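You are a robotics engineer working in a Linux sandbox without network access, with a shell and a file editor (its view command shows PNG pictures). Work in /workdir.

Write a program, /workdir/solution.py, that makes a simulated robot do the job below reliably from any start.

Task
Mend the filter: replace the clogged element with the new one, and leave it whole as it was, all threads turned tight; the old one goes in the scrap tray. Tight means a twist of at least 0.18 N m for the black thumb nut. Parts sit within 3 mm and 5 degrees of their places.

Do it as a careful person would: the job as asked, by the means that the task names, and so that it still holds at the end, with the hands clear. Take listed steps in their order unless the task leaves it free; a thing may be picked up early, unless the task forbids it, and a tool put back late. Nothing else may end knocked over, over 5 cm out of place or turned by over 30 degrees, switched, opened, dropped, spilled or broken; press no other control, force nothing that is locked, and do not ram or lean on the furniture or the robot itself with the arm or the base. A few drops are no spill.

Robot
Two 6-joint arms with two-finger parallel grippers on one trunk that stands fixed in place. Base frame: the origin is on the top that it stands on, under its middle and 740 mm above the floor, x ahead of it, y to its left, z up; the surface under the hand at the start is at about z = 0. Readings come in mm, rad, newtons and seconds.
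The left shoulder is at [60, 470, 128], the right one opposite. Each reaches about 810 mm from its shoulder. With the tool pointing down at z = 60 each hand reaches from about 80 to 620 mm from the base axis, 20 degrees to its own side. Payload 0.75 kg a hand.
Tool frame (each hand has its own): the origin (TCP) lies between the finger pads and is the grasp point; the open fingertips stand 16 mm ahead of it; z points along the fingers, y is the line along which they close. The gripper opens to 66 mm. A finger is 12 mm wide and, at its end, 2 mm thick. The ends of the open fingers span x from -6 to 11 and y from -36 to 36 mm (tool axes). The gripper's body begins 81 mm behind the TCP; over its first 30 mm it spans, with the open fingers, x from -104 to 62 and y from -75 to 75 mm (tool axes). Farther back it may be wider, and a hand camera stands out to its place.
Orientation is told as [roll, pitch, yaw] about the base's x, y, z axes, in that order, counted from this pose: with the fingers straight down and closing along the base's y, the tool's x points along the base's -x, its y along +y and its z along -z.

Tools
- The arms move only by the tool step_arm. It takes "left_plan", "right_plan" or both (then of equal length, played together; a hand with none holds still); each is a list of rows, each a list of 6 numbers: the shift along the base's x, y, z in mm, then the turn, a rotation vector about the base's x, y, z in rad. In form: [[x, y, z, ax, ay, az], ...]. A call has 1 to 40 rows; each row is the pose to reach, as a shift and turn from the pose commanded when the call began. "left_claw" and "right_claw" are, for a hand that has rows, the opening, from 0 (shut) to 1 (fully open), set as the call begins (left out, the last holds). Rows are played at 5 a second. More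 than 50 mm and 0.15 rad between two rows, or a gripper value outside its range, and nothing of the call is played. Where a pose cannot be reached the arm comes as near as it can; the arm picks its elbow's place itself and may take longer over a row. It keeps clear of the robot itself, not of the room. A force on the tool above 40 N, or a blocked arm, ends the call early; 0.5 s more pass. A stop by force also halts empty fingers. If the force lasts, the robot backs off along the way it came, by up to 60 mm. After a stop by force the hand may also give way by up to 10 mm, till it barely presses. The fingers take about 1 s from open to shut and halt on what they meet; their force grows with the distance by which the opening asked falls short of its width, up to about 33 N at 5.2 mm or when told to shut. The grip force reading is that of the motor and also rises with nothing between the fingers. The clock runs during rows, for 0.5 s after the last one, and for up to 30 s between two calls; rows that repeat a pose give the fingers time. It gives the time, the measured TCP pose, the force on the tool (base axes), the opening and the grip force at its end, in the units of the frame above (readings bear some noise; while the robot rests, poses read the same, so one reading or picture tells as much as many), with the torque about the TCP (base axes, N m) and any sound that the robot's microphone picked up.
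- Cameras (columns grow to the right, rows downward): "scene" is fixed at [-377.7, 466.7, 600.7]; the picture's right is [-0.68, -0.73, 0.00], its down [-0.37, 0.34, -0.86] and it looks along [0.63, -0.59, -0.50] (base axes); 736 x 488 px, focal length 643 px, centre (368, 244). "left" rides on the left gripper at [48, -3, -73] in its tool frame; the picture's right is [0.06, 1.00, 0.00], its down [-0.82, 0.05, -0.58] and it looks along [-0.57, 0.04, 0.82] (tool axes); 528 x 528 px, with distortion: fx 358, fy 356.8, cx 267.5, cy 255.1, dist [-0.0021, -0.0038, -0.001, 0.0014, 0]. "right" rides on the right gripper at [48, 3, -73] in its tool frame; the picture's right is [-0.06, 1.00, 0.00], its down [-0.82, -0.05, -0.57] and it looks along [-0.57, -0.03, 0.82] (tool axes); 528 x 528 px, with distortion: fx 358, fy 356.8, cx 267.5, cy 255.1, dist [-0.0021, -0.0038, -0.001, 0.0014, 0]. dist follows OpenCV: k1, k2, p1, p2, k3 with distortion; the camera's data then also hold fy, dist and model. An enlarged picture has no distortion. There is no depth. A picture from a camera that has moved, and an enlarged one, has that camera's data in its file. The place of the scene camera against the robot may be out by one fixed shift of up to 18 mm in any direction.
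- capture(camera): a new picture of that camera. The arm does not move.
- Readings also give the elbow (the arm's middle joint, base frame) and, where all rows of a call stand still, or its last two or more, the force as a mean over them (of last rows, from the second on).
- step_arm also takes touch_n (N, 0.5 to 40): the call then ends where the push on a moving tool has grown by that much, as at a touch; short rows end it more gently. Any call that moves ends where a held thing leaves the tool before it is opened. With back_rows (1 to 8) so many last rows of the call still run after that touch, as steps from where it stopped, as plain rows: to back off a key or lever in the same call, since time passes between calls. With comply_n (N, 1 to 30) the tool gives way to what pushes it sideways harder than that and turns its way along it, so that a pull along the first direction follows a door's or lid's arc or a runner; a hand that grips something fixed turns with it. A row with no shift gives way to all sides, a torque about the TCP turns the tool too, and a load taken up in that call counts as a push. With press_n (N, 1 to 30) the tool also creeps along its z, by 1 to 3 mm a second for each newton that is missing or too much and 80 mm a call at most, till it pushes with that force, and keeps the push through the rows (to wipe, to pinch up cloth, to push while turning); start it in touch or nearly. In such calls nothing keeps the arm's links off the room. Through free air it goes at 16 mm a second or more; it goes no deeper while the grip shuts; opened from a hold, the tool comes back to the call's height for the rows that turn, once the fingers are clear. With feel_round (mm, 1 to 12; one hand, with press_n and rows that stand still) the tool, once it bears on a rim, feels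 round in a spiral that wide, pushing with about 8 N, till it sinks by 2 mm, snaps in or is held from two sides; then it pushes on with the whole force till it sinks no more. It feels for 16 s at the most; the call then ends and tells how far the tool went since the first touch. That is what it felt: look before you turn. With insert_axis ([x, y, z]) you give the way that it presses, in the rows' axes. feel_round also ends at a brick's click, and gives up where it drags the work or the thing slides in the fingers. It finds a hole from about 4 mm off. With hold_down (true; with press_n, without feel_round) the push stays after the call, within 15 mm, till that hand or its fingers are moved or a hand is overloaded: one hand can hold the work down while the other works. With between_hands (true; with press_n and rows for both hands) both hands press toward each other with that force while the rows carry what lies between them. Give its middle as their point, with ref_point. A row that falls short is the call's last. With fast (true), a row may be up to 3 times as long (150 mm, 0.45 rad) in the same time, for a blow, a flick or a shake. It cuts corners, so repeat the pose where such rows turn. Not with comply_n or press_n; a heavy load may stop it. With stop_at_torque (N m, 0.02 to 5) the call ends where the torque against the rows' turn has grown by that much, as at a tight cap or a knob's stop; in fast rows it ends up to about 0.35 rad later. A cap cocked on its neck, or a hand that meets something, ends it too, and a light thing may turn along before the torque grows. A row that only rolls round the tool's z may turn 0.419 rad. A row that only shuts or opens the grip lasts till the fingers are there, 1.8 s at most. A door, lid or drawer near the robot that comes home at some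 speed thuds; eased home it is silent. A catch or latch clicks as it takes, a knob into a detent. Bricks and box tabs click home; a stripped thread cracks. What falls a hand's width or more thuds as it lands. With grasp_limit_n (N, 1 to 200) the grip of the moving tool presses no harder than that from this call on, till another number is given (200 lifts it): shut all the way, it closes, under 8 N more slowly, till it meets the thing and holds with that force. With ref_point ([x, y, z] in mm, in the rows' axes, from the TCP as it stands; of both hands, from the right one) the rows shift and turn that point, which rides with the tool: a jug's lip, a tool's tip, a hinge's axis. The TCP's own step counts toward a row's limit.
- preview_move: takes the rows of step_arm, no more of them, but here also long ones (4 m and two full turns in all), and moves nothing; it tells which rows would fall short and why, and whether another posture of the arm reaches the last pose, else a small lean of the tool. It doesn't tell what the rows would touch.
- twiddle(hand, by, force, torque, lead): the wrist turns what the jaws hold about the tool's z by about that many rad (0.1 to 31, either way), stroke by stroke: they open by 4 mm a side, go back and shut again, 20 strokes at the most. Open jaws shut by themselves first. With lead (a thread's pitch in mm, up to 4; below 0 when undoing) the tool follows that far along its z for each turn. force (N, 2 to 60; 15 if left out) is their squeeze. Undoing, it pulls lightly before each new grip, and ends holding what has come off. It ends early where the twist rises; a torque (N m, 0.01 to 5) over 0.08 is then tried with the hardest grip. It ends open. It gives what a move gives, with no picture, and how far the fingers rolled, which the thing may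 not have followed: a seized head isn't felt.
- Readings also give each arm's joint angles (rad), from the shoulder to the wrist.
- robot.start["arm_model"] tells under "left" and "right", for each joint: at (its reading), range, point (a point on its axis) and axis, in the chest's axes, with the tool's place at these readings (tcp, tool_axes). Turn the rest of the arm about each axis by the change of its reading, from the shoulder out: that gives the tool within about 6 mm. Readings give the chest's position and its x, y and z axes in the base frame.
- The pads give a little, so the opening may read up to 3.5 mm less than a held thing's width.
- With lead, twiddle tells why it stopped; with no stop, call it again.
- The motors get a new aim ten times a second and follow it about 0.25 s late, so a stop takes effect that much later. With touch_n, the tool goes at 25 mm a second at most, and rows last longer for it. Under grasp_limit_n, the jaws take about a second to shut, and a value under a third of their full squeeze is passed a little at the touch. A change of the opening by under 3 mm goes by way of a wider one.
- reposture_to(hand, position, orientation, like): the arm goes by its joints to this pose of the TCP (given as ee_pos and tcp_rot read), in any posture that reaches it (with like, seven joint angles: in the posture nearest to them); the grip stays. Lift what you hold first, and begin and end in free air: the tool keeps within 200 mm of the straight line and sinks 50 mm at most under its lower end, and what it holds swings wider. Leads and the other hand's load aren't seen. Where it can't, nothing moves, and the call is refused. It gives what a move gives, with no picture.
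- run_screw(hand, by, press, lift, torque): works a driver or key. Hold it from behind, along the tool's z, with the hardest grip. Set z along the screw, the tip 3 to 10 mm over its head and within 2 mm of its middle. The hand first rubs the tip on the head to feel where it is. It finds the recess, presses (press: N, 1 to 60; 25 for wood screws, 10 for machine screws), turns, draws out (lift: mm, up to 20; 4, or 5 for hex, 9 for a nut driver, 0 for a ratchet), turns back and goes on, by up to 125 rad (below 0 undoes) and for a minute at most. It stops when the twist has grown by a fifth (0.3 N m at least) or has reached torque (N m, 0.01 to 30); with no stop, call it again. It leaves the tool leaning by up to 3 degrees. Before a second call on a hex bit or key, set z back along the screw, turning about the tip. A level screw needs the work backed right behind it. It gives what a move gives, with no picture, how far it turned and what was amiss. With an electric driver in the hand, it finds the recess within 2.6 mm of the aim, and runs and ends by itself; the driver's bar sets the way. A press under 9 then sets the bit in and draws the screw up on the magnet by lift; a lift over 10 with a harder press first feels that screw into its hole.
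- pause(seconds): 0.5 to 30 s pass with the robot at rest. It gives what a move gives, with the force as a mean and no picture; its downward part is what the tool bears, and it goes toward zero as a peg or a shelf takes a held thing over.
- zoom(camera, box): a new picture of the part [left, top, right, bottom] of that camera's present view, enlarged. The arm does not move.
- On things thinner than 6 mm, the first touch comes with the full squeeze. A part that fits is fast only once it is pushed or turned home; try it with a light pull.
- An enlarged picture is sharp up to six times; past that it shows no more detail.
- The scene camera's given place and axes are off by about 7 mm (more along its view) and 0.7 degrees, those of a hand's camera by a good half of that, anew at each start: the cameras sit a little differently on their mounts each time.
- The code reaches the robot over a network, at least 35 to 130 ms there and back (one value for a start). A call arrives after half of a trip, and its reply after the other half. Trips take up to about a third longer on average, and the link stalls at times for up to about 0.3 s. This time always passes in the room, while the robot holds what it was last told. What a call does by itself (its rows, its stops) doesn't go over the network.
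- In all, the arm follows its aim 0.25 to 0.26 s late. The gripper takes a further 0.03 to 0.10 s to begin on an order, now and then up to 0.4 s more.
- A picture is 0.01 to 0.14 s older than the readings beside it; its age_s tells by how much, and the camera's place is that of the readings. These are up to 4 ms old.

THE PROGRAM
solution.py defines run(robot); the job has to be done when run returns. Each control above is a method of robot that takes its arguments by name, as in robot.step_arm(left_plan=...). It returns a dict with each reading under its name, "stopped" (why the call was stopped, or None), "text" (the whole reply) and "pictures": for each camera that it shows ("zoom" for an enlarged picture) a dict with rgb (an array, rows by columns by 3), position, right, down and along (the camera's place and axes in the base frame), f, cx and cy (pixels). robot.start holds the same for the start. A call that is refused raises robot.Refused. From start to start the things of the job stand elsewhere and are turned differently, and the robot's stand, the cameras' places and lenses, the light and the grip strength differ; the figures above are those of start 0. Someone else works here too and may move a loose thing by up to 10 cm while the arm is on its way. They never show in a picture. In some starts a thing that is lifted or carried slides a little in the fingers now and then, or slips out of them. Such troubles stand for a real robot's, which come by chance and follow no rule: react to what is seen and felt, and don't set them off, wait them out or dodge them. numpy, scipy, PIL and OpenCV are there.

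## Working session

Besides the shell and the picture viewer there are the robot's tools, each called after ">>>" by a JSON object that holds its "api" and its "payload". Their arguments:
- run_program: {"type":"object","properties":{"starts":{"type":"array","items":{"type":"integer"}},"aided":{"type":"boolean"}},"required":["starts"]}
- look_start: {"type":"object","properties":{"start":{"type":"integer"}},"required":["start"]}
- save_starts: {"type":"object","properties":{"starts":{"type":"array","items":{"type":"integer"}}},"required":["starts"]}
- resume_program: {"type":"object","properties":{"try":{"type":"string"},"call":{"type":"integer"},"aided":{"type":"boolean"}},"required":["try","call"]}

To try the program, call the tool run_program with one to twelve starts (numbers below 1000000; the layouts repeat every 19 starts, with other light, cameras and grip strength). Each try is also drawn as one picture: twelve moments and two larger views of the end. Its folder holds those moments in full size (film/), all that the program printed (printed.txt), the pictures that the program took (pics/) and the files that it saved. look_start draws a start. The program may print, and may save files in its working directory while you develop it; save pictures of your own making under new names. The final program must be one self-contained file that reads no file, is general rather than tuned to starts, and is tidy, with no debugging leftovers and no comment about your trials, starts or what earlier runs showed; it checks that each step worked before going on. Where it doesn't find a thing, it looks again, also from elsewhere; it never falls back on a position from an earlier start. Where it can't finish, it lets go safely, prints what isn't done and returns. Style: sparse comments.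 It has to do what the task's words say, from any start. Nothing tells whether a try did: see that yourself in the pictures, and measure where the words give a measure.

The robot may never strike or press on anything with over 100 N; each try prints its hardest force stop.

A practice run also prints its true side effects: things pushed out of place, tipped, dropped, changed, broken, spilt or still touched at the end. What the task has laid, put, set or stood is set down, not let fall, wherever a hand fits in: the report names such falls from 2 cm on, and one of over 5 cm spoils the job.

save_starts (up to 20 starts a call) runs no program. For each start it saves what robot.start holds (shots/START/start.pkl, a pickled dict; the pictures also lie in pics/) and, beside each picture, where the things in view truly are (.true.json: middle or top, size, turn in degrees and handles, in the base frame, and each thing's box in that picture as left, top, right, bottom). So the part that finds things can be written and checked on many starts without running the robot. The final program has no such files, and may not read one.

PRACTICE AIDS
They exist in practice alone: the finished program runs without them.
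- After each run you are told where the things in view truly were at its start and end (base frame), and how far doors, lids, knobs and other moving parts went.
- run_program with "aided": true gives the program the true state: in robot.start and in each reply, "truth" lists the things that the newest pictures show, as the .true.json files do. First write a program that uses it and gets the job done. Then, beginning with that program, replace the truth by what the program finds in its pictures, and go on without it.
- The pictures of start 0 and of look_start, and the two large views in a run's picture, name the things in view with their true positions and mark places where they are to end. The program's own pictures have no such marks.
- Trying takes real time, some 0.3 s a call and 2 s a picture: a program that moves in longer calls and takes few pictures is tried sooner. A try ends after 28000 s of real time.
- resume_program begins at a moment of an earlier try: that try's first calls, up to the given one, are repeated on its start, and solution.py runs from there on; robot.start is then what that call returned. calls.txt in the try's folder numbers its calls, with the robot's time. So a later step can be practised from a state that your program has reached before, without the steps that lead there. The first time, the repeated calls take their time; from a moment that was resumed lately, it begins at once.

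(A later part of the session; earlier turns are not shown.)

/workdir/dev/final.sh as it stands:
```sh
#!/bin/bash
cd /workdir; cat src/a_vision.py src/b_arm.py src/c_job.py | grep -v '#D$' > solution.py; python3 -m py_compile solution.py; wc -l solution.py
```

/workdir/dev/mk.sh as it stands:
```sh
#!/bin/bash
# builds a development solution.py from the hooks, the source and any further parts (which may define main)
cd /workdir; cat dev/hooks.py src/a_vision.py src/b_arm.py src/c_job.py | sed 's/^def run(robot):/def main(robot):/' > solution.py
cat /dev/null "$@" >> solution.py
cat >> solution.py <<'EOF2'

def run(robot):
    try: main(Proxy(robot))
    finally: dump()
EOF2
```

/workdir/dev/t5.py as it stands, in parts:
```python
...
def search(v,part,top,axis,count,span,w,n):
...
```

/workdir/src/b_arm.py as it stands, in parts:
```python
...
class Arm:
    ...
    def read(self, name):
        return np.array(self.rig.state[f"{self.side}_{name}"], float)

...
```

```bash
cd /workdir; sed -n 1010,1503p solution.py
```

```text
                   for view, middle in self.lookouts(arm) for top in self.spy(view, part, middle, 240, 0.35))

    def size_up(self, arm, part, middle, slack=20):
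        """The likeliest top and axis of a part that fell near a place, seen from where the hand is, and the score."""
        reach = np.hypot(part.width, part.height) / 2
        view = arm.look(middle + reach * np.vstack([np.eye(3), -np.eye(3)]), slack)
        fits = locate_fallen(view, part, middle, slack)
        return fits[0] if fits else (None, None, 0.0)

    def make_out(self, arm, part, middle):
        """Measures from near by how a part that fell has come to rest."""
        self.look_down(arm, middle, 180)
        top, axis, score = self.size_up(arm, part, middle)
        if score < 0.45:
            return False
        part.top, part.axis, part.fitted = top, axis if abs(axis[2]) < 0.5 else UP * np.sign(axis[2]), False
        return True

    def find_fallen(self, arm, part):
        """Sizes up the lumps on the table from afar, and goes only to those that resemble the part."""
        known = [self.centre] + [other.top for other in self.parts if other is not part and other.top is not None]
        views = (view for view, _ in self.lookouts(arm))
        for view in views if part.top is None else itertools.chain([self.look_down(arm, part.top, 250)], views):
            places, heights = [], self.heights(part)
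            for place in self.table.lumps(view, part):
                low = self.table.at(self.table.state, place) and self.table.at(heights, place) < 60
                if (low and self.safe_level(arm, place, place) < 200 and arm.reaches(place, DOWN, 150)
                        and norm(flat(place - (known + places))).min() > 20):
                    places.append(place)
            scores = np.array([self.size_up(arm, part, place)[2] for place in places])
            for best in np.argsort(-scores)[:np.sum(scores > 0.25)]:
                known.append(places[best])
                if self.make_out(arm, part, places[best]):
                    return True
        return False

    def find(self, arm, part):
        """Looks for a part where it was last, then all over the table, then on the rod."""
        near_rod = part.top is not None and norm(flat(part.top - self.centre)) < 20
        if not (near_rod and self.see_on_rod(arm, part)):
            part.fell |= near_rod
            searches = [self.find_fallen, self.find_standing] if part.fell else [self.find_standing, self.find_fallen]
            if not any(search(arm, part) for search in searches + [self.see_on_rod]):
                raise Trouble(f"the {part.name} was not found")
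        part.fell = not part.upright()

    # Taking and setting down

    def grip_position(self, part, rotation):
        if not part.upright():
            shortfall = max(0, 18 - (part.width if part.lying() else part.height) / 2)
            return part.middle() + rotation[:, 2] / rotation[2, 2] * shortfall
        return part.top - part.axis * part.grip_depth - rotation[:, 0] * (0 if part is self.nut else 3)

    def grip_rotation(self, arm, part):
        rotations = [pointing_down(yaw, lean) for lean in self.LEANS for yaw in self.yaws()]
        poses = [(self.grip_position(part, rotation), rotation) for rotation in rotations]
        return self.best_rotation(arm, poses, 105 if part.fitted else 60, part)

    def pick(self, arm, part):
        rotation, hover = self.grip_rotation(arm, part), UP * (part.grip_depth + 32)
        inside = CAP_IN_BOWL if part is self.bowl and self.seated(arm, part) else ()
        self.travel(arm, self.grip_position(part, rotation) + hover, rotation, claw=66)
        if not self.pinpoint(arm, part, 18, inside):
            raise Trouble(f"the {part.name} is no longer in its place")
        arm.settle(self.grip_position(part, rotation) + hover, rotation, 1.2, 6)
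        if (arm.go(self.grip_position(part, rotation) + UP * 2, rotation, pace=10, touch_n=20)
                or not self.pinpoint(arm, part, 8, inside)):
            arm.rise(hover[2])
            raise Trouble(f"the fingers did not get round the {part.name}")
        arm.settle(self.grip_position(part, rotation), rotation, 0.8)
        self.grasp(arm, part, part.axis)

    def grasp(self, arm, part, up=UP):
        arm.claw(0)
        if abs(arm.read("opening") - part.width + 1) > 4:
            raise Trouble(f"the grip missed the {part.name}")
        arm.hold(part, up)

    def lift(self, arm):
        """Lifts the gripped part straight off the rod or the table."""
        part = arm.load
        height, pace = (ROD_TIP + 14 - arm.foot_height(), 8) if part.fitted else (25, 12)
        part.fitted, part.top = False, None
        if arm.rise(height, pace=pace):
            raise Trouble(f"the {part.name} is stuck")

    def release(self, arm):
        part = arm.unload()
        part.fitted = norm(flat(part.top - self.centre)) < 20
        arm.claw(min(66, part.width + 16))
        arm.rise(part.grip_depth + 32, pace=15)

    def setting_poses(self, arm, foot):
        return [arm.pose_for(foot, pointing_down(yaw)) for yaw in self.yaws()]

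    def carry(self, arm, foot, poses=None):
        """Brings the held part upright over a place; gives the hand's rotation."""
        rotation = self.best_rotation(arm, poses or self.setting_poses(arm, foot), 90)
        self.travel(arm, *arm.pose_for(foot + UP * 90, rotation))
        return rotation

    def set_down(self, arm, foot, rotation):
        """Lowers the held part till it stands, and lets go. Tells whether the way was free."""
        arm.measure_load()
        arm.go(*arm.pose_for(foot + UP * 14, rotation), pace=8, touch_n=15)
        for _ in range(2):
            arm.go(*arm.pose_for(foot - UP * 14, rotation), pace=2.5, touch_n=8)
            if arm.foot_height() < foot[2] + 5:
                break
            arm.measure_load()
        if arm.foot_height() > foot[2] + 14:
            arm.go(*arm.pose_for(foot + UP * 90, rotation))
            return False
        self.release(arm)
        return True

    def free_spots(self, arm, part):
        """Bare places near the filter where the hand has room to set the part down and to take it again."""
        heights, cells, distance = self.heights(), self.table.cells, self.table.distance
        room = np.minimum(self.table.room(), ndimage.distance_transform_edt(heights == 0) * Table.STEP) - part.width / 2
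        merit = np.minimum(room, 60) - 0.08 * distance(self.centre) - 0.15 * abs(distance(arm.pivots[0]) - 380)
        merit[(distance(self.centre) < 125) | (distance(arm.pivots[0]) < 220) | (cells[..., 0] < 110)] = -np.inf
        merit[room < 15] = -np.inf
        while merit.max() > -np.inf:
            spot = cells[np.unravel_index(merit.argmax(), merit.shape)]
            merit[distance(spot) < 40] = -np.inf
            grip = spot + UP * (part.height - part.grip_depth)
            crowding = min(self.crowding(grip, pointing_down(yaw), heights) for yaw in (-1, 0, 1))
            if crowding < 7 and arm.posture(spot + UP * 200, DOWN) is not None:
                yield spot

    def park(self, arm):
        if not any(self.set_down(arm, spot, self.carry(arm, spot)) for spot in self.free_spots(arm, arm.load)):
            raise Trouble(f"there is no room to set the {arm.load.name} down")

    def let_go(self, arm):
        """Frees the hand; what it still holds is set down, on the rod if that runs through it."""
        part = arm.load
        if part and norm(flat(arm.held()[0] - self.centre)) < 20 and arm.foot_height() < ROD_TIP + 2:
            if part is not self.nut:
                arm.rise(part.seat - part.height - 6 - arm.foot_height(), pace=3, touch_n=12)
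            self.release(arm)
        elif part and not (part is self.old and self.put_in_tray(arm)):
            self.park(arm)
        if arm.read("opening") < 60:
            arm.claw(66)

    # Parts that fell

    def clear_poses(self, arm, poses, leeway, spare=None):
        """Those poses that the hand reaches and has room in, also when drawn back."""
        heights = self.heights(spare)
        return [(p, r) for p, r in poses
                if all(self.crowding(p - back * r[:, 2], r, heights) < leeway for back in (0, 75)) and arm.reaches(p, r, 90)]

    def fallen_grips(self, part, leans):
        """Hand poses across a fallen part, for leans with the hand heading toward its top and heading away from it."""
        ends = [part.axis] if part.inverted_edges else [part.axis, -part.axis]
        yaws = [np.arctan2(y, x) for x, y, _ in ends] if part.lying() else self.yaws()
        rotations = [pointing_down(yaw + flip, lean) for yaw in yaws for flip, some in zip((0, np.pi), leans)
                     for lean in some]
        return [(self.grip_position(part, rotation), rotation) for rotation in rotations]

    def tipping_grips(self, arm, part, leeway):
        """Grips from which a quarter turn of the hand brings a fallen part nearer to upright."""
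        return self.clear_poses(arm, self.fallen_grips(part, ([-0.6], [np.pi / 2 - 0.6])), leeway, part)

    def pick_fallen(self, arm, part):
        tipping = self.tipping_grips(arm, part, 16) if part is not self.old else []
        rotation = self.best_rotation(arm, tipping or self.fallen_grips(part, [self.LEANS] * 2), 60, part)
        self.travel(arm, self.grip_position(part, rotation) - 75 * rotation[:, 2], rotation, claw=66)
        if not self.pinpoint(arm, part, 12):
            raise Trouble(f"the {part.name} no longer lies as it did")
        rotation = onto(rotation[:, 1], unit(flat(rotation[:, 1] - part.axis * (rotation[:, 1] @ part.axis)))) @ rotation
        position = self.grip_position(part, rotation)
        arm.settle(position - 60 * rotation[:, 2], rotation, 1.2, 4)
        if arm.go(position - 6 * rotation[:, 2], rotation, pace=8, touch_n=20):
            arm.go(position - 75 * rotation[:, 2])
            raise Trouble(f"the fingers did not get round the {part.name}")
        self.pinpoint(arm, part, 8)
        if arm.go(self.grip_position(part, rotation), rotation, pace=3, touch_n=10):
            arm.rise(3)
        self.grasp(arm, part, unit(flat(-rotation[:, 2])) if tipping else UP)

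    def turn_up(self, arm, part):
        """Moves a fallen part to a spot with room to go on, a quarter turn nearer to upright if it can be gripped so."""
        self.pick_fallen(arm, part)
        own_axis = part.axis @ arm.pose()[1]
        self.lift(arm)
        for spot in self.free_spots(arm, part):
            poses = []
            for position, rotation in self.clear_poses(arm, self.setting_poses(arm, spot), 10):
                axis = rotation @ own_axis
                laid = replace(part, axis=axis, top=spot + UP * arm.load_height / 2 + axis * part.height / 2)
                if not laid.lying() or self.tipping_grips(arm, laid, 3):
                    poses.append((position, rotation))
            if poses and self.set_down(arm, spot, self.carry(arm, spot, poses)):
                return
        raise Trouble(f"there is no room to turn the {part.name} over")

    # The tray

    def spy_tray(self, arm, view):
        """Finds the tray by its colour. With a load in the way, its known place stands as long as it fits."""
        cells = self.table.cells + UP * 28
        colours, seen = view.colours(cells, 1.0), view.shows(cells)
        if arm.load:
            hidden = Delaunay(view.project(arm.load.extent(*arm.held())))
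            seen &= hidden.find_simplex(view.project(cells)) < 0
        vote = seen * np.where(is_tray(colours), 1, -1).astype(np.float32)
        grid, scores = level_grid(np.zeros(3), 110, Table.STEP), []
        for angle in np.arange(12) * np.pi / 12:
            inside = np.all(abs(grid @ turn(UP * angle))[..., :2] < [65, 80], -1)
            scores.append(cv2.filter2D(vote, -1, (inside / inside.sum()).astype(np.float32)))
        score = np.max(scores, 0)
        if score.max() < (0.15 if arm.load else 0.3):
            return False
        if not arm.load or score[self.table.distance(self.tray) < 15].max() < 0.8 * score.max():
            self.tray = flat(cells[score > score.max() - 0.01].mean(0))
        return True

    def find_tray(self, arm):
        for view, _ in self.lookouts(arm):
            if self.spy_tray(arm, view) and self.spy_tray(arm, self.look_down(arm, self.tray, 170)):
                return
        raise Trouble("the scrap tray was not found")

    def put_in_tray(self, arm):
        for _ in range(4):
            place = self.tray
            rotation = self.carry(arm, place + UP * 4)
            if not self.spy_tray(arm, arm.look()):
                self.find_tray(arm)
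            elif norm(self.tray - place) < 15 and self.set_down(arm, place + UP * 4, rotation):
                return True
        return False

    def scrap(self, arm, part):
        self.take(arm, part)
        if not self.put_in_tray(arm):
            raise Trouble("the way into the scrap tray is not free")

    def scrapped(self, arm, part):
        near = not part.fitted and norm(flat(part.top - self.tray)) < 110
        return near and self.spy_tray(arm, arm.look()) and norm(flat(part.top - self.tray)) < 70

    # On the rod

    def check_grip(self, arm):
        tilt, offset = (0.07, 2.5) if arm.load is self.nut else (0.26, 12)
        if arm.load_axis[2] > -np.cos(tilt) or abs(arm.load_top[0]) > offset or arm.load_top[2] > 9:
            raise Trouble(f"the {arm.load.name} needs a better grip")

    def line_up_load(self, arm, mouth, roll=None):
        """Holds the load's hole, so far above its foot, just over the rod's tip. Gives the foot's place at the touch."""
        part, rotation, tip = arm.load, pointing_down(self.yaw), self.centre + UP * ROD_TIP
        self.check_grip(arm)
        for swing in (0, 0.6, -0.6):
            self.travel(arm, *arm.pose_for(tip + UP * 24, pointing_down(self.yaw + swing)))
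            if arm.measure_load():
                break
        else:
            raise Trouble(f"the {part.name} is not seen clearly in the fingers")
        self.check_grip(arm)
        if swing:
            self.travel(arm, *arm.pose_for(tip + UP * 24, rotation))
        self.take_bearings(arm)
        if roll is not None:
            arm.roll_to(roll)
            rotation = arm.pose()[1]
        hole, foot = arm.load_top - arm.load_axis * (part.height - mouth), tip - UP * mouth
        if mouth:
            arm.settle(*arm.pose_for(tip + UP * 12, rotation), 2, 6, hole)
        arm.go(*arm.pose_for(foot + UP * 7, rotation), pace=8)
        arm.settle(*arm.pose_for(foot + UP * 6, rotation), 0.4, 2.5, hole)
        return foot, rotation

    def put_on(self, arm, part):
        """Takes a part and slides it down the rod onto its seat."""
        self.take(arm, part)
        seat = self.centre + UP * (part.seat - part.height)
        for _ in range(3):
            _, rotation = self.line_up_load(arm, part.height - 3 if part is self.bowl else 0)
            for _ in range(3):
                arm.go(*arm.pose_for(seat - UP * 6, rotation), pace=3, touch_n=12)
                if arm.foot_height() > seat[2] + 3.5:
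                    arm.measure_load()
                if arm.foot_height() < seat[2] + 3.5:
                    return self.release(arm)
                arm.feel_round()
            arm.rise(ROD_TIP + 14 - arm.foot_height(), pace=8)
        raise Trouble(f"the {part.name} does not go onto the rod")

    def seated(self, _, part):
        return part.fitted and part.top[2] < part.seat + (4 if part is self.nut else 3)

    def held_by_thread(self, arm):
        """Pulls lightly at the nut; where the hand gives a little, a second pull decides."""
        for give in (0.8, 2.4):
            start = arm.pose()[0][2]
            arm.rise(4, pace=2.5)
            if arm.pose()[0][2] < start + give:
                return True
        return False

    def start_thread(self, arm):
        for _ in range(4):
            foot, rotation = self.line_up_load(arm, 0, -self.SWING)
            for _ in range(2):
                if arm.foot_height() > ROD_TIP + 2.5:
                    arm.go(*arm.pose_for(foot - UP * 6, rotation), pace=2, touch_n=10)
            arm.rise(-1)
            binds = arm.roll_to(self.SWING, stop_at_torque=0.2)
            if binds:
                arm.roll_to(-self.SWING - 0.2)
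            if self.held_by_thread(arm):
                arm.take_aim()
                self.nut.fitted, self.nut.top = True, self.centre + UP * (ROD_TIP + self.nut.height - 2)
                return
            arm.rise(15)
        raise Trouble("the nut does not take the thread")

    def reach_nut(self, arm):
        """Brings the open fingers round the nut on the rod."""
        nut, rotation = self.nut, pointing_down(self.yaw)
        nut.top = self.centre + UP * max(nut.top[2], nut.seat)
        arm.settle(nut.top + UP * 25, rotation, 1.5, 6)
        arm.go(nut.top + UP * 3, rotation, pace=10)

    def regrip_nut(self, arm, roll):
        arm.load = None
        arm.claw(46)
        if arm.roll_to(roll):
            raise Trouble("the open fingers do not pass round the nut")
        rotation = arm.pose()[1]
        rotation = onto(rotation[:, 2], -UP) @ rotation
        arm.settle(self.grip_position(self.nut, rotation), rotation, 0.9, 1.8)
        self.grasp(arm, self.nut)

    def undo_nut(self, arm):
        nut, loose, self.tight = self.nut, ROD_TIP + self.nut.height - 1, False
        self.reach_nut(arm)
        for _ in range(14):
            self.regrip_nut(arm, self.SWING)
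            nut.top[2] = min(nut.top[2] + self.LEAD, loose)
            nearly_off = nut.top[2] > loose - 1.8
            if nearly_off:
                arm.rise(1)
            arm.roll_to(-self.SWING)
            if nearly_off and not self.held_by_thread(arm):
                return
        raise Trouble("the nut does not come off")

    def turn_home(self, arm):
        """One stroke on the nut; where it resists, goes on by small steps. Tells whether it is tight."""
        self.regrip_nut(arm, -self.SWING)
        stopped, firm = arm.roll_to(self.SWING, pace=0.2, stop_at_torque=0.12), 0
        while stopped and arm.joints()[5] < self.SWING:
            arm.roll_to(arm.joints()[5] + 0.08)
            firm = firm + 1 if arm.twist() > 0.8 * self.TWIST else 0
            if arm.twist() > self.TWIST or firm > 12:
                return True
        return False

    def tighten_nut(self, arm):
        nut = self.nut
        for _ in range(14):
            if self.turn_home(arm):
                self.tight = nut.top[2] < nut.seat + 3
                self.release(arm)
                if self.tight:
                    return
                self.take(arm, nut)
                break
            nut.top[2] = max(nut.top[2] - self.LEAD, nut.seat)
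        raise Trouble("the nut does not run home")

    def screw_on(self, arm, nut):
        if nut.fitted and not self.tight:
            self.reach_nut(arm)
        else:
            self.take(arm, nut)
            self.start_thread(arm)
        self.tighten_nut(arm)

    def take(self, arm, part):
        if part is self.nut and part.fitted:
            self.undo_nut(arm)
        elif part.fell:
            self.pick_fallen(arm, part)
        else:
            self.pick(arm, part)
        self.lift(arm)

    def take_off(self, arm, part):
        self.take(arm, part)
        self.park(arm)

    # The steps; each tells whether it has seen its aim reached

    def prepare(self):
        for arm in (self.left, self.right):
            arm.take_aim()
            self.rest(arm)
            if not arm.measure_mount():
                arm.go(arm.pose()[0] - [40, 0, 0])
                arm.measure_mount()
        self.find_filter(self.right)
        for view, middle in itertools.islice(self.lookouts(self.right), 5):
            if self.new.top is None:
                self.new.top = next(iter(self.spy(view, self.new, middle, 240, 0.45)), None)
        return True

    def bring(self, arm, part, move, arrived):
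        self.let_go(arm)
        self.find(arm, part)
        if part.fell and part is not self.old:
            self.turn_up(arm, part)
        elif arrived(arm, part):
            return True
        else:
            move(arm, part)
        return False

    def remove(self, part):
        return self.bring(self.right, part, self.take_off, lambda *_: not part.fitted)

    def hand_over(self):
        self.rest(self.right)
        self.square_up(self.left, self.old)
        self.find_tray(self.left)
        return True

    def discard(self):
        scrapped = self.bring(self.left, self.old, self.scrap, self.scrapped)
        if scrapped:
            self.rest(self.left)
        return scrapped

    def fit(self, part):
        return self.bring(self.right, part, self.put_on, self.seated)

    def fasten(self):
        fastened = self.bring(self.right, self.nut, self.screw_on, lambda *args: self.tight and self.seated(*args))
        if fastened:
            self.rest(self.right)
        return fastened

    def persist(self, step):
        patience, self.right.failed_rotations, self.left.failed_rotations = 14, [], []
        while patience > 0:
            patience -= 1
            try:
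                if step():
                    return True
            except (Trouble, self.rig.robot.Refused) as trouble:
                patience -= 1
                print(f"Looking again: {trouble}.")
                for arm in (self.right, self.left):
                    arm.failed_rotations.append(arm.pose()[1])
                    arm.take_aim()
        return False

    def give_up(self):
        for arm in (self.right, self.left):
            with contextlib.suppress(Trouble, self.rig.robot.Refused):
                self.let_go(arm)
            with contextlib.suppress(Trouble, self.rig.robot.Refused):
                if arm.load:
                    for _ in range(3):
                        if arm.foot_height() > 5:
                            arm.rise(-arm.foot_height() - 10, pace=3, touch_n=8)
                    self.release(arm)
                self.rest(arm)


def run(robot):
    job = Job(robot)
    steps = {"find the filter": job.prepare,
             "take the thumb nut off": lambda: job.remove(job.nut),
             "take the bowl off": lambda: job.remove(job.bowl),
             "find the scrap tray": job.hand_over,
             "put the clogged element in the scrap tray": job.discard,
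             "fit the new element": lambda: job.fit(job.new),
             "fit the bowl": lambda: job.fit(job.bowl),
             "turn the thumb nut tight": job.fasten}
    for name, step in list(steps.items()):
        if not job.persist(step):
            job.give_up()
            print(f"Not done: {'; '.join(steps)}.")
            return
        del steps[name]
    print("The filter is mended.")
```

```bash
cd /workdir; dev/mk.sh; python3 -m py_compile solution.py; wc -l solution.py
```

```text
1600 solution.py
```

>>> {"api": "run_program", "payload": {"starts": [91099]}}

```text
start 91099: the program ran to its end; ended at 526 s after 294 calls; force stops 0; side effects: none; picture: runs/060_start91099/film.png
truly, at the start (base frame, mm): element middle [224.0, -284.0, 28.0], turned -67.0 degrees; clear filter bowl middle [205.0, -60.0, 80.0], turned -90.0 degrees; black thumb nut middle [205.0, -60.0, 126.0], turned -90.0 degrees; clogged element middle [205.0, -60.0, 79.0], turned -90.0 degrees; scrap tray top [222.0, 147.0, 4.0], turned -85.0 degrees; small yellow-capped cup middle [411.0, 510.0, 79.0], turned 169.0 degrees; medium yellow-capped cup middle [383.0, 575.0, 84.0], turned 95.0 degrees; large blue-capped cup middle [407.0, 640.0, 88.0], turned -50.0 degrees; filter leaflet middle [476.0, -199.0, 133.0], turned -89.0 degrees
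truly, at the end (base frame, mm): element middle [205.0, -61.0, 79.0], turned -67.0 degrees; clear filter bowl middle [205.0, -61.0, 80.0], turned -90.0 degrees; black thumb nut middle [205.0, -60.0, 125.0], turned 33.0 degrees; clogged element middle [228.0, 142.0, 32.0], turned -90.0 degrees; scrap tray top [222.0, 146.0, 4.0], turned -85.0 degrees; small yellow-capped cup middle [411.0, 510.0, 79.0], turned 169.0 degrees; filter leaflet middle [476.0, -199.0, 133.0], turned -89.0 degrees; medium yellow-capped cup middle [383.0, 575.0, 84.0], turned 95.0 degrees; scrap tray middle [222.0, 146.0, 18.0], turned -85.0 degrees
[202] ! slid bowl [-0.6 -0.0 12.4] [-1.1 0.4]
The filter is mended.
```

```bash
cd /workdir; cat > solution.py <<'EOF'
def run(robot):
    print(robot.start.get("stopped"))
    print(robot.start["text"][:900])
EOF
grep -n "stop" runs/060_start91099/log.txt | cut -c1-230 | head -20
```

```text
68:[88] >> step_arm {'touch_n': 8} -> stopped in row 10 (right hand): the force on the tool changed by as much as was asked; the comm 
85:[111] >> step_arm {'touch_n': 8} -> stopped in row 9 (right hand): the force on the tool changed by as much as was asked; the comma 
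115:[147] >> step_arm {'touch_n': 8} -> stopped in row 11 (left hand): the force on the tool changed by as much as was asked; the comma 
139:[178] >> step_arm {'touch_n': 12} -> stopped in row 40 (right hand): the force on the tool changed by as much as was asked; the comm 
170:[213] >> step_arm {'touch_n': 12} -> stopped in row 12 (right hand): the force on the tool changed by as much as was asked; the comm 
191:[239] >> step_arm {'touch_n': 10} -> stopped in row 8 (right hand): the force on the tool changed by as much as was asked; the comma 
228:[278] >> step_arm {'stop_at_torque': 0.12} -> stopped in row 11 (right hand): the torque grew by the amount asked; the commanded pose is now  
```

>>> {"api": "resume_program", "payload": {"try": "059_start91099", "call": 192}}

```text
start 91099: the program ran to its end; ended at 327 s after 0 calls; force stops 0; side effects: vf element is still touched; picture: runs/061_start91099/film.png
truly, at the start (base frame, mm): element middle [224.0, -284.0, 28.0], turned -67.0 degrees; clear filter bowl middle [205.0, -60.0, 80.0], turned -90.0 degrees; black thumb nut middle [205.0, -60.0, 126.0], turned -90.0 degrees; clogged element middle [205.0, -60.0, 79.0], turned -90.0 degrees; scrap tray top [222.0, 147.0, 4.0], turned -85.0 degrees; small yellow-capped cup middle [411.0, 510.0, 79.0], turned 169.0 degrees; medium yellow-capped cup middle [383.0, 575.0, 84.0], turned 95.0 degrees; large blue-capped cup middle [407.0, 640.0, 88.0], turned -50.0 degrees; filter leaflet middle [476.0, -199.0, 133.0], turned -89.0 degrees
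truly, at the end (base frame, mm): element middle [205.0, -61.0, 79.0], turned -67.0 degrees; clear filter bowl middle [111.0, -189.0, 36.0], turned -90.0 degrees; clogged element middle [224.0, 140.0, 32.0], turned -75.0 degrees; scrap tray top [223.0, 145.0, 4.0], turned -85.0 degrees; scrap tray middle [223.0, 145.0, 18.0], turned -85.0 degrees; filter leaflet middle [476.0, -199.0, 133.0], turned -89.0 degrees; small yellow-capped cup middle [411.0, 510.0, 79.0], turned 169.0 degrees; medium yellow-capped cup middle [383.0, 575.0, 84.0], turned 95.0 degrees; large blue-capped cup middle [407.0, 640.0, 88.0], turned -50.0 degrees
stopped in row 38 (right hand): the force on the tool changed by as much as was asked; the commanded pose now lies on the row's line, as far along as the tool got
t: 327.1
left_ee_pos: [268.9, 349.5, 299.7]
left_tcp_rot: [0.019, -0.017, 0.051]
left_ft_force: [2.2, -1.1, 2.8]
left_moment: [0.12, 0.2, -0.02]
left_opening: 65.7
left_gripper_force: 0.1
left_joint angles: [0.545, -0.365, 0.0, 1.7, -0.026, 1.803, 0.588]
left_elbow: [13.8, 497.8, 429.2]
right_ee_pos: [206.1, -57.2, 85.9]
right_tcp_rot: [-0.007, -0.035, 0.004]
right_ft_force: [-0.2, -2.9, -2.4]
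right_moment: [0.22, -0.18, 0.0]
right_opening: 38.4
right_gripper_force: 33.1
right_joint angles: [1.246, 0.339, 0.0, 1.592, -0.037, 1.206, 1.255]
right_elbow: [110.9, -317.9, 392.2]
right joints allow a turn about the tool's z of: [1.745, -4.189]
chest position: [0.1, -0.0, 128.1]
chest axes: [[1.0, 0.0, 0.0], [0.0, 1.0, 0.0], [0.0, 0.0, 1.0]]
stopped in row 38 (right hand): the force on the tool changed by as much as was asked; the commanded pose now lies on the row's line, as far along as the t
```

```bash
cd /workdir; cat > solution.py <<'EOF'
def run(robot):
    s = robot.start
    print(s.get("stopped"), s["t"], s["right_ft_force"], s["left_ft_force"], s["right_ee_pos"], s["right_moment"])
EOF
```

```text
(no output)
```

>>> {"api": "resume_program", "payload": {"try": "059_start91099", "call": 222}}

```text
start 91099: the program ran to its end; ended at 369 s after 0 calls; force stops 0; side effects: vf bowl is still touched; picture: runs/062_start91099/film.png
truly, at the start (base frame, mm): element middle [224.0, -284.0, 28.0], turned -67.0 degrees; clear filter bowl middle [205.0, -60.0, 80.0], turned -90.0 degrees; black thumb nut middle [205.0, -60.0, 126.0], turned -90.0 degrees; clogged element middle [205.0, -60.0, 79.0], turned -90.0 degrees; scrap tray top [222.0, 147.0, 4.0], turned -85.0 degrees; small yellow-capped cup middle [411.0, 510.0, 79.0], turned 169.0 degrees; medium yellow-capped cup middle [383.0, 575.0, 84.0], turned 95.0 degrees; large blue-capped cup middle [407.0, 640.0, 88.0], turned -50.0 degrees; filter leaflet middle [476.0, -199.0, 133.0], turned -89.0 degrees
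truly, at the end (base frame, mm): element middle [205.0, -61.0, 79.0], turned -66.0 degrees; clear filter bowl middle [205.0, -60.0, 80.0], turned -90.0 degrees; clogged element middle [224.0, 140.0, 32.0], turned -75.0 degrees; scrap tray top [223.0, 145.0, 4.0], turned -85.0 degrees; scrap tray middle [223.0, 145.0, 18.0], turned -85.0 degrees; filter leaflet middle [476.0, -199.0, 133.0], turned -89.0 degrees; small yellow-capped cup middle [411.0, 510.0, 79.0], turned 169.0 degrees; medium yellow-capped cup middle [383.0, 575.0, 84.0], turned 95.0 degrees; large blue-capped cup middle [407.0, 640.0, 88.0], turned -50.0 degrees
stopped in row 12 (right hand): the force on the tool changed by as much as was asked; the commanded pose now lies on the row's line, as far along as the tool got 369.3 [0.4, -3.0, -2.4] [0.8, -0.3, 0.5] [206.2, -56.2, 95.5] [0.25, -0.15, 0.0]
```

>>> {"api": "resume_program", "payload": {"try": "059_start91099", "call": 257}}

```text
start 91099: the program ran to its end; ended at 417 s after 0 calls; force stops 1, the hardest at 40 N; side effects: vf nut is still touched; picture: runs/063_start91099/film.png
truly, at the start (base frame, mm): element middle [224.0, -284.0, 28.0], turned -67.0 degrees; clear filter bowl middle [205.0, -60.0, 80.0], turned -90.0 degrees; black thumb nut middle [205.0, -60.0, 126.0], turned -90.0 degrees; clogged element middle [205.0, -60.0, 79.0], turned -90.0 degrees; scrap tray top [222.0, 147.0, 4.0], turned -85.0 degrees; small yellow-capped cup middle [411.0, 510.0, 79.0], turned 169.0 degrees; medium yellow-capped cup middle [383.0, 575.0, 84.0], turned 95.0 degrees; large blue-capped cup middle [407.0, 640.0, 88.0], turned -50.0 degrees; filter leaflet middle [476.0, -199.0, 133.0], turned -89.0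 degrees
truly, at the end (base frame, mm): element middle [205.0, -61.0, 79.0], turned -66.0 degrees; clear filter bowl middle [205.0, -60.0, 80.0], turned -90.0 degrees; black thumb nut middle [205.0, -60.0, 131.0], turned -106.0 degrees; clogged element middle [224.0, 140.0, 32.0], turned -75.0 degrees; scrap tray top [223.0, 145.0, 4.0], turned -85.0 degrees; scrap tray middle [223.0, 145.0, 18.0], turned -85.0 degrees; filter leaflet middle [476.0, -199.0, 133.0], turned -89.0 degrees; small yellow-capped cup middle [411.0, 510.0, 79.0], turned 169.0 degrees; medium yellow-capped cup middle [383.0, 575.0, 84.0], turned 95.0 degrees; large blue-capped cup middle [407.0, 640.0, 88.0], turned -50.0 degrees
None 417.4 [0.8, -0.9, -16.2] [0.6, -0.1, 0.3] [204.3, -55.7, 137.8] [0.12, -0.25, 0.0]
```

>>> {"api": "resume_program", "payload": {"try": "059_start91099", "call": 293}}

```text
start 91099: the program ran to its end; ended at 513 s after 0 calls; force stops 0; side effects: vf nut is still touched; picture: runs/064_start91099/film.png
truly, at the start (base frame, mm): element middle [224.0, -284.0, 28.0], turned -67.0 degrees; clear filter bowl middle [205.0, -60.0, 80.0], turned -90.0 degrees; black thumb nut middle [205.0, -60.0, 126.0], turned -90.0 degrees; clogged element middle [205.0, -60.0, 79.0], turned -90.0 degrees; scrap tray top [222.0, 147.0, 4.0], turned -85.0 degrees; small yellow-capped cup middle [411.0, 510.0, 79.0], turned 169.0 degrees; medium yellow-capped cup middle [383.0, 575.0, 84.0], turned 95.0 degrees; large blue-capped cup middle [407.0, 640.0, 88.0], turned -50.0 degrees; filter leaflet middle [476.0, -199.0, 133.0], turned -89.0 degrees
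truly, at the end (base frame, mm): element middle [205.0, -61.0, 79.0], turned -66.0 degrees; clear filter bowl middle [205.0, -60.0, 80.0], turned -90.0 degrees; black thumb nut middle [205.0, -60.0, 125.0], turned 157.0 degrees; clogged element middle [224.0, 140.0, 32.0], turned -75.0 degrees; scrap tray top [223.0, 145.0, 4.0], turned -85.0 degrees; scrap tray middle [223.0, 145.0, 18.0], turned -85.0 degrees; filter leaflet middle [476.0, -199.0, 133.0], turned -89.0 degrees; small yellow-capped cup middle [411.0, 510.0, 79.0], turned 169.0 degrees; medium yellow-capped cup middle [383.0, 575.0, 84.0], turned 95.0 degrees; large blue-capped cup middle [407.0, 640.0, 88.0], turned -50.0 degrees
stopped in row 12 (right hand): the torque grew by the amount asked; the commanded pose is now the measured one 513.0 [0.2, -1.3, 0.1] [0.6, -0.1, 0.3] [203.9, -54.6, 131.0] [0.12, 0.06, -0.21]
```

>>> {"api": "resume_program", "payload": {"try": "059_start91099", "call": 252}}

```text
start 91099: the program ran to its end; ended at 409 s after 0 calls; force stops 0; side effects: vf nut is still touched; picture: runs/065_start91099/film.png
truly, at the start (base frame, mm): element middle [224.0, -284.0, 28.0], turned -67.0 degrees; clear filter bowl middle [205.0, -60.0, 80.0], turned -90.0 degrees; black thumb nut middle [205.0, -60.0, 126.0], turned -90.0 degrees; clogged element middle [205.0, -60.0, 79.0], turned -90.0 degrees; scrap tray top [222.0, 147.0, 4.0], turned -85.0 degrees; small yellow-capped cup middle [411.0, 510.0, 79.0], turned 169.0 degrees; medium yellow-capped cup middle [383.0, 575.0, 84.0], turned 95.0 degrees; large blue-capped cup middle [407.0, 640.0, 88.0], turned -50.0 degrees; filter leaflet middle [476.0, -199.0, 133.0], turned -89.0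 degrees
truly, at the end (base frame, mm): element middle [205.0, -61.0, 79.0], turned -66.0 degrees; clear filter bowl middle [205.0, -60.0, 80.0], turned -90.0 degrees; black thumb nut middle [205.0, -62.0, 136.0], turned -169.0 degrees; clogged element middle [224.0, 140.0, 32.0], turned -75.0 degrees; scrap tray top [223.0, 145.0, 4.0], turned -85.0 degrees; scrap tray middle [223.0, 145.0, 18.0], turned -85.0 degrees; filter leaflet middle [476.0, -199.0, 133.0], turned -89.0 degrees; small yellow-capped cup middle [411.0, 510.0, 79.0], turned 169.0 degrees; medium yellow-capped cup middle [383.0, 575.0, 84.0], turned 95.0 degrees; large blue-capped cup middle [407.0, 640.0, 88.0], turned -50.0 degrees
None 408.9 [1.0, 0.7, -3.1] [0.7, -0.1, 0.3] [203.8, -58.1, 145.5] [0.13, -0.09, -0.01]
```

>>> {"api": "resume_program", "payload": {"try": "059_start91099", "call": 253}}

```text
start 91099: the program ran to its end; ended at 411 s after 0 calls; force stops 0; side effects: vf nut is still touched; picture: runs/066_start91099/film.png
truly, at the start (base frame, mm): element middle [224.0, -284.0, 28.0], turned -67.0 degrees; clear filter bowl middle [205.0, -60.0, 80.0], turned -90.0 degrees; black thumb nut middle [205.0, -60.0, 126.0], turned -90.0 degrees; clogged element middle [205.0, -60.0, 79.0], turned -90.0 degrees; scrap tray top [222.0, 147.0, 4.0], turned -85.0 degrees; small yellow-capped cup middle [411.0, 510.0, 79.0], turned 169.0 degrees; medium yellow-capped cup middle [383.0, 575.0, 84.0], turned 95.0 degrees; large blue-capped cup middle [407.0, 640.0, 88.0], turned -50.0 degrees; filter leaflet middle [476.0, -199.0, 133.0], turned -89.0 degrees
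truly, at the end (base frame, mm): element middle [205.0, -61.0, 79.0], turned -66.0 degrees; clear filter bowl middle [205.0, -60.0, 80.0], turned -90.0 degrees; black thumb nut middle [205.0, -60.0, 132.0], turned -168.0 degrees; clogged element middle [224.0, 140.0, 32.0], turned -75.0 degrees; scrap tray top [223.0, 145.0, 4.0], turned -85.0 degrees; scrap tray middle [223.0, 145.0, 18.0], turned -85.0 degrees; filter leaflet middle [476.0, -199.0, 133.0], turned -89.0 degrees; small yellow-capped cup middle [411.0, 510.0, 79.0], turned 169.0 degrees; medium yellow-capped cup middle [383.0, 575.0, 84.0], turned 95.0 degrees; large blue-capped cup middle [407.0, 640.0, 88.0], turned -50.0 degrees
stopped in row 6 (right hand): the force on the tool changed by as much as was asked; the commanded pose now lies on the row's line, as far along as the tool got 410.9 [-0.8, -4.1, -5.2] [0.7, -0.1, 0.3] [203.6, -56.3, 141.6] [0.21, -0.2, -0.02]
```

>>> {"api": "resume_program", "payload": {"try": "059_start91099", "call": 254}}

```text
start 91099: the program ran to its end; ended at 412 s after 0 calls; force stops 0; side effects: vf nut is still touched; picture: runs/067_start91099/film.png
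truly, at the start (base frame, mm): element middle [224.0, -284.0, 28.0], turned -67.0 degrees; clear filter bowl middle [205.0, -60.0, 80.0], turned -90.0 degrees; black thumb nut middle [205.0, -60.0, 126.0], turned -90.0 degrees; clogged element middle [205.0, -60.0, 79.0], turned -90.0 degrees; scrap tray top [222.0, 147.0, 4.0], turned -85.0 degrees; small yellow-capped cup middle [411.0, 510.0, 79.0], turned 169.0 degrees; medium yellow-capped cup middle [383.0, 575.0, 84.0], turned 95.0 degrees; large blue-capped cup middle [407.0, 640.0, 88.0], turned -50.0 degrees; filter leaflet middle [476.0, -199.0, 133.0], turned -89.0 degrees
truly, at the end (base frame, mm): element middle [205.0, -61.0, 79.0], turned -66.0 degrees; clear filter bowl middle [205.0, -60.0, 80.0], turned -90.0 degrees; black thumb nut middle [205.0, -60.0, 132.0], turned -169.0 degrees; clogged element middle [224.0, 140.0, 32.0], turned -75.0 degrees; scrap tray top [223.0, 145.0, 4.0], turned -85.0 degrees; scrap tray middle [223.0, 145.0, 18.0], turned -85.0 degrees; filter leaflet middle [476.0, -199.0, 133.0], turned -89.0 degrees; small yellow-capped cup middle [411.0, 510.0, 79.0], turned 169.0 degrees; medium yellow-capped cup middle [383.0, 575.0, 84.0], turned 95.0 degrees; large blue-capped cup middle [407.0, 640.0, 88.0], turned -50.0 degrees
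None 411.7 [2.0, 4.4, 6.4] [0.7, -0.1, 0.3] [203.7, -55.9, 141.6] [-0.39, 0.06, -0.02]
```

>>> {"api": "resume_program", "payload": {"try": "059_start91099", "call": 256}}

```text
start 91099: the program ran to its end; ended at 416 s after 0 calls; force stops 0; side effects: vf nut is still touched; picture: runs/068_start91099/film.png
truly, at the start (base frame, mm): element middle [224.0, -284.0, 28.0], turned -67.0 degrees; clear filter bowl middle [205.0, -60.0, 80.0], turned -90.0 degrees; black thumb nut middle [205.0, -60.0, 126.0], turned -90.0 degrees; clogged element middle [205.0, -60.0, 79.0], turned -90.0 degrees; scrap tray top [222.0, 147.0, 4.0], turned -85.0 degrees; small yellow-capped cup middle [411.0, 510.0, 79.0], turned 169.0 degrees; medium yellow-capped cup middle [383.0, 575.0, 84.0], turned 95.0 degrees; large blue-capped cup middle [407.0, 640.0, 88.0], turned -50.0 degrees; filter leaflet middle [476.0, -199.0, 133.0], turned -89.0 degrees
truly, at the end (base frame, mm): element middle [205.0, -61.0, 79.0], turned -66.0 degrees; clear filter bowl middle [205.0, -60.0, 80.0], turned -90.0 degrees; black thumb nut middle [205.0, -60.0, 131.0], turned -106.0 degrees; clogged element middle [224.0, 140.0, 32.0], turned -75.0 degrees; scrap tray top [223.0, 145.0, 4.0], turned -85.0 degrees; scrap tray middle [223.0, 145.0, 18.0], turned -85.0 degrees; filter leaflet middle [476.0, -199.0, 133.0], turned -89.0 degrees; small yellow-capped cup middle [411.0, 510.0, 79.0], turned 169.0 degrees; medium yellow-capped cup middle [383.0, 575.0, 84.0], turned 95.0 degrees; large blue-capped cup middle [407.0, 640.0, 88.0], turned -50.0 degrees
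None 416.0 [0.1, -1.5, 12.0] [0.7, -0.1, 0.3] [204.6, -56.6, 140.6] [-0.17, -0.24, 0.02]
```

```bash
cd /workdir; cat > solution.py <<'EOF'
def run(robot):
    s = robot.start
    print(s.get("stopped"))
    print(" | ".join(line for line in s["text"].splitlines() if not line.startswith(("left", "chest"))))
EOF
sed -n 188,202p runs/060_start91099/log.txt | cut -c1-330
```

```text
[237]       settle [0.9 0.0 -2.1] [-0.1 0.1 -0.3]
[238]       settle [0.3 0.3 -0.1] [0.2 0.2 -0.3]
[238]    aimed [-0.3 -0.3 129.5] tilt [-0.3 -0.7] q5 -2.60 F [-1.3 -3.8 0.8] 0.01 0.08 -0.05 28.6  t 399.70
[239] >> step_arm {'touch_n': 10} -> stopped in row 8 (right hand): the force on the tool changed by as much as was asked; the comma 
[240]    touched 122.9 [-0.2 0.2 140.3] tilt [-0.7 -0.9] q5 -2.61 F [-1.2 -6.1 -2.8] 0.22 0.01 -0.02 28.3  t 402.60
[242]    turned [0.4 0.3 138.9] tilt [-0.6 -0.9] q5 2.60 F [0.8 -0.6 4.5] -0.09 0.13 0.04 28.4  t 407.10
[243]    pulled [0.3 0.2 139.0] tilt [-0.5 -1.0] q5 2.60 F [-0.5 -3.5 -21.8] 0.32 -0.03 0.03 28.4  t 408.20
[246]       settle [-0.2 -0.6 0.9] [0.8 -0.5 0.0]
[247] grasp thumb nut 28.2
[247]    gripped [0.2 0.4 139.6] tilt [-0.6 -0.9] q5 -2.60 F [-1.4 -1.2 -0.5] 0.21 -0.02 0.06 28.2  t 415.00
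[248]    turned [0.0 0.4 139.2] tilt [-0.6 -0.9] q5 2.59 F [0.1 2.5 -0.1] -0.14 0.19 0.03 28.4  t 421.20
[250]       settle [-0.5 -0.8 -0.0] [0.8 -0.5 0.0]
[251]       settle [0.2 0.9 -0.0] [1.3 -0.7 -0.3]
[252]       settle [0.6 0.2 -0.7] [0.4 -0.4 -0.2]
[253] grasp thumb nut 28.3
```

>>> {"api": "resume_program", "payload": {"try": "059_start91099", "call": 257}}

```text
start 91099: the program ran to its end; ended at 417 s after 0 calls; force stops 0; side effects: vf nut is still touched; picture: runs/069_start91099/film.png
truly, at the start (base frame, mm): element middle [224.0, -284.0, 28.0], turned -67.0 degrees; clear filter bowl middle [205.0, -60.0, 80.0], turned -90.0 degrees; black thumb nut middle [205.0, -60.0, 126.0], turned -90.0 degrees; clogged element middle [205.0, -60.0, 79.0], turned -90.0 degrees; scrap tray top [222.0, 147.0, 4.0], turned -85.0 degrees; small yellow-capped cup middle [411.0, 510.0, 79.0], turned 169.0 degrees; medium yellow-capped cup middle [383.0, 575.0, 84.0], turned 95.0 degrees; large blue-capped cup middle [407.0, 640.0, 88.0], turned -50.0 degrees; filter leaflet middle [476.0, -199.0, 133.0], turned -89.0 degrees
truly, at the end (base frame, mm): element middle [205.0, -61.0, 79.0], turned -66.0 degrees; clear filter bowl middle [205.0, -60.0, 80.0], turned -90.0 degrees; black thumb nut middle [205.0, -60.0, 131.0], turned -106.0 degrees; clogged element middle [224.0, 140.0, 32.0], turned -75.0 degrees; scrap tray top [223.0, 145.0, 4.0], turned -85.0 degrees; scrap tray middle [223.0, 145.0, 18.0], turned -85.0 degrees; filter leaflet middle [476.0, -199.0, 133.0], turned -89.0 degrees; small yellow-capped cup middle [411.0, 510.0, 79.0], turned 169.0 degrees; medium yellow-capped cup middle [383.0, 575.0,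 84.0], turned 95.0 degrees; large blue-capped cup middle [407.0, 640.0, 88.0], turned -50.0 degrees
None
t: 417.4 | right_ee_pos: [204.3, -55.7, 137.8] | right_tcp_rot: [0.031, -0.019, -1.344] | right_ft_force: [0.8, -0.9, -16.2] | right_moment: [0.12, -0.25, 0.0] | right_opening: 28.0 | right_gripper_force: 33.3 | right_joint angles: [1.253, 0.297, 0.0, 1.477, -0.038, 1.368, 2.602] | right_elbow: [105.9, -328.9, 399.2] | right joints allow a turn about the tool's z of: [0.349, -5.585] | stops so far: 1, the hardest at 40 N
```

>>> {"api": "resume_program", "payload": {"try": "059_start91099", "call": 258}}

```text
start 91099: the program ran to its end; ended at 418 s after 0 calls; force stops 0; side effects: vf nut is still touched; picture: runs/070_start91099/film.png
truly, at the start (base frame, mm): element middle [224.0, -284.0, 28.0], turned -67.0 degrees; clear filter bowl middle [205.0, -60.0, 80.0], turned -90.0 degrees; black thumb nut middle [205.0, -60.0, 126.0], turned -90.0 degrees; clogged element middle [205.0, -60.0, 79.0], turned -90.0 degrees; scrap tray top [222.0, 147.0, 4.0], turned -85.0 degrees; small yellow-capped cup middle [411.0, 510.0, 79.0], turned 169.0 degrees; medium yellow-capped cup middle [383.0, 575.0, 84.0], turned 95.0 degrees; large blue-capped cup middle [407.0, 640.0, 88.0], turned -50.0 degrees; filter leaflet middle [476.0, -199.0, 133.0], turned -89.0 degrees
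truly, at the end (base frame, mm): element middle [205.0, -61.0, 79.0], turned -66.0 degrees; clear filter bowl middle [205.0, -60.0, 80.0], turned -90.0 degrees; black thumb nut middle [205.0, -60.0, 131.0], turned -106.0 degrees; clogged element middle [224.0, 140.0, 32.0], turned -75.0 degrees; scrap tray top [223.0, 145.0, 4.0], turned -85.0 degrees; scrap tray middle [223.0, 145.0, 18.0], turned -85.0 degrees; filter leaflet middle [476.0, -199.0, 133.0], turned -89.0 degrees; small yellow-capped cup middle [411.0, 510.0, 79.0], turned 169.0 degrees; medium yellow-capped cup middle [383.0, 575.0, 84.0], turned 95.0 degrees; large blue-capped cup middle [407.0, 640.0, 88.0], turned -50.0 degrees
None
t: 418.2 | right_ee_pos: [204.4, -55.8, 137.7] | right_tcp_rot: [0.031, -0.019, -1.344] | right_ft_force: [2.6, 5.8, 3.1] | right_moment: [-0.34, 0.05, -0.04] | right_opening: 28.0 | right_gripper_force: 33.3 | right_joint angles: [1.251, 0.297, 0.0, 1.477, -0.038, 1.368, 2.602] | right_elbow: [105.9, -328.9, 399.2] | stops so far: 1, the hardest at 40 N
```

```bash
cd /workdir; dev/final.sh; md5sum solution.py; grep -n "def held_by_thread" -A14 src/c_job.py; python3 - <<'EOF'
import re,glob,numpy as np
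rows=[]
for f in sorted(glob.glob('runs/0[3-6]*/log.txt')):
    L=open(f).read().splitlines()
    prev=None
    for l in L:
        m=re.search(r'\]\s+(\w+) (?:[\d.]+ )?\[([-\d. ]+)\] tilt .* F \[([-\d. ]+)\]',l)
        if m:
            name=m.group(1); p=list(map(float,m.group(2).split())); F=list(map(float,m.group(3).split()))
            if name=='pulled' and prev: rows.append((f.split('/')[1],prev[0],p[2]-prev[1][2],F[2],prev[2][2]))
            prev=(name,p,F)
print(len(rows))
a=np.array([r[2:] for r in rows])
held=a[:,0]<0.8
print('held',held.sum(),'F pct',np.percentile(a[held,1],[0,2,10,50,90,98,100]).round(1))
print('free',(~held).sum(),'F pct',np.percentile(a[~held,1],[0,2,10,50,90,98,100]).round(1))
print('dF held',np.percentile((a[:,1]-a[:,2])[held],[0,2,10,50,90,98,100]).round(1))
print('dF free',np.percentile((a[:,1]-a[:,2])[~held],[0,2,10,50,90,98,100]).round(1))
for r in rows:
    if r[2]<-0.8 or r[3]<-32: print(r)
EOF
grep -l "stops so far" runs/*/log.txt | wc -l
```

```text
1503 solution.py
a5d0237ca279850b9c0767dff691a7ae  solution.py
624:    def held_by_thread(self, arm):
625-        """Pulls lightly at the nut; where the hand gives a little, a second pull decides."""
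626-        for give in (0.8, 2.4):
627-            start = arm.pose()[0][2]
628-            arm.rise(4, pace=2.5)
629-            trail(self, arm, 'pulled')  #D
630-            if arm.pose()[0][2] < start + give:
631-                return True
632-        return False
633-
634-    def start_thread(self, arm):
635-        for _ in range(4):
636-            foot, rotation = self.line_up_load(arm, 0, -self.SWING)
637-            for _ in range(2):
638-                if arm.foot_height() > ROD_TIP + 2.5:
442
held 300 F pct [-27.8 -24.8 -23.2 -19.4 -14.8 -10.9  -8.9]
free 142 F pct [-24.6 -22.   -5.5  -4.6  -3.4  -1.9   1.1]
dF held [-28.1 -25.7 -22.9 -15.  -10.6  -7.8  -6. ]
dF free [-15.2 -11.9  -6.6  -2.4   0.2   2.3   3.1]
0
```

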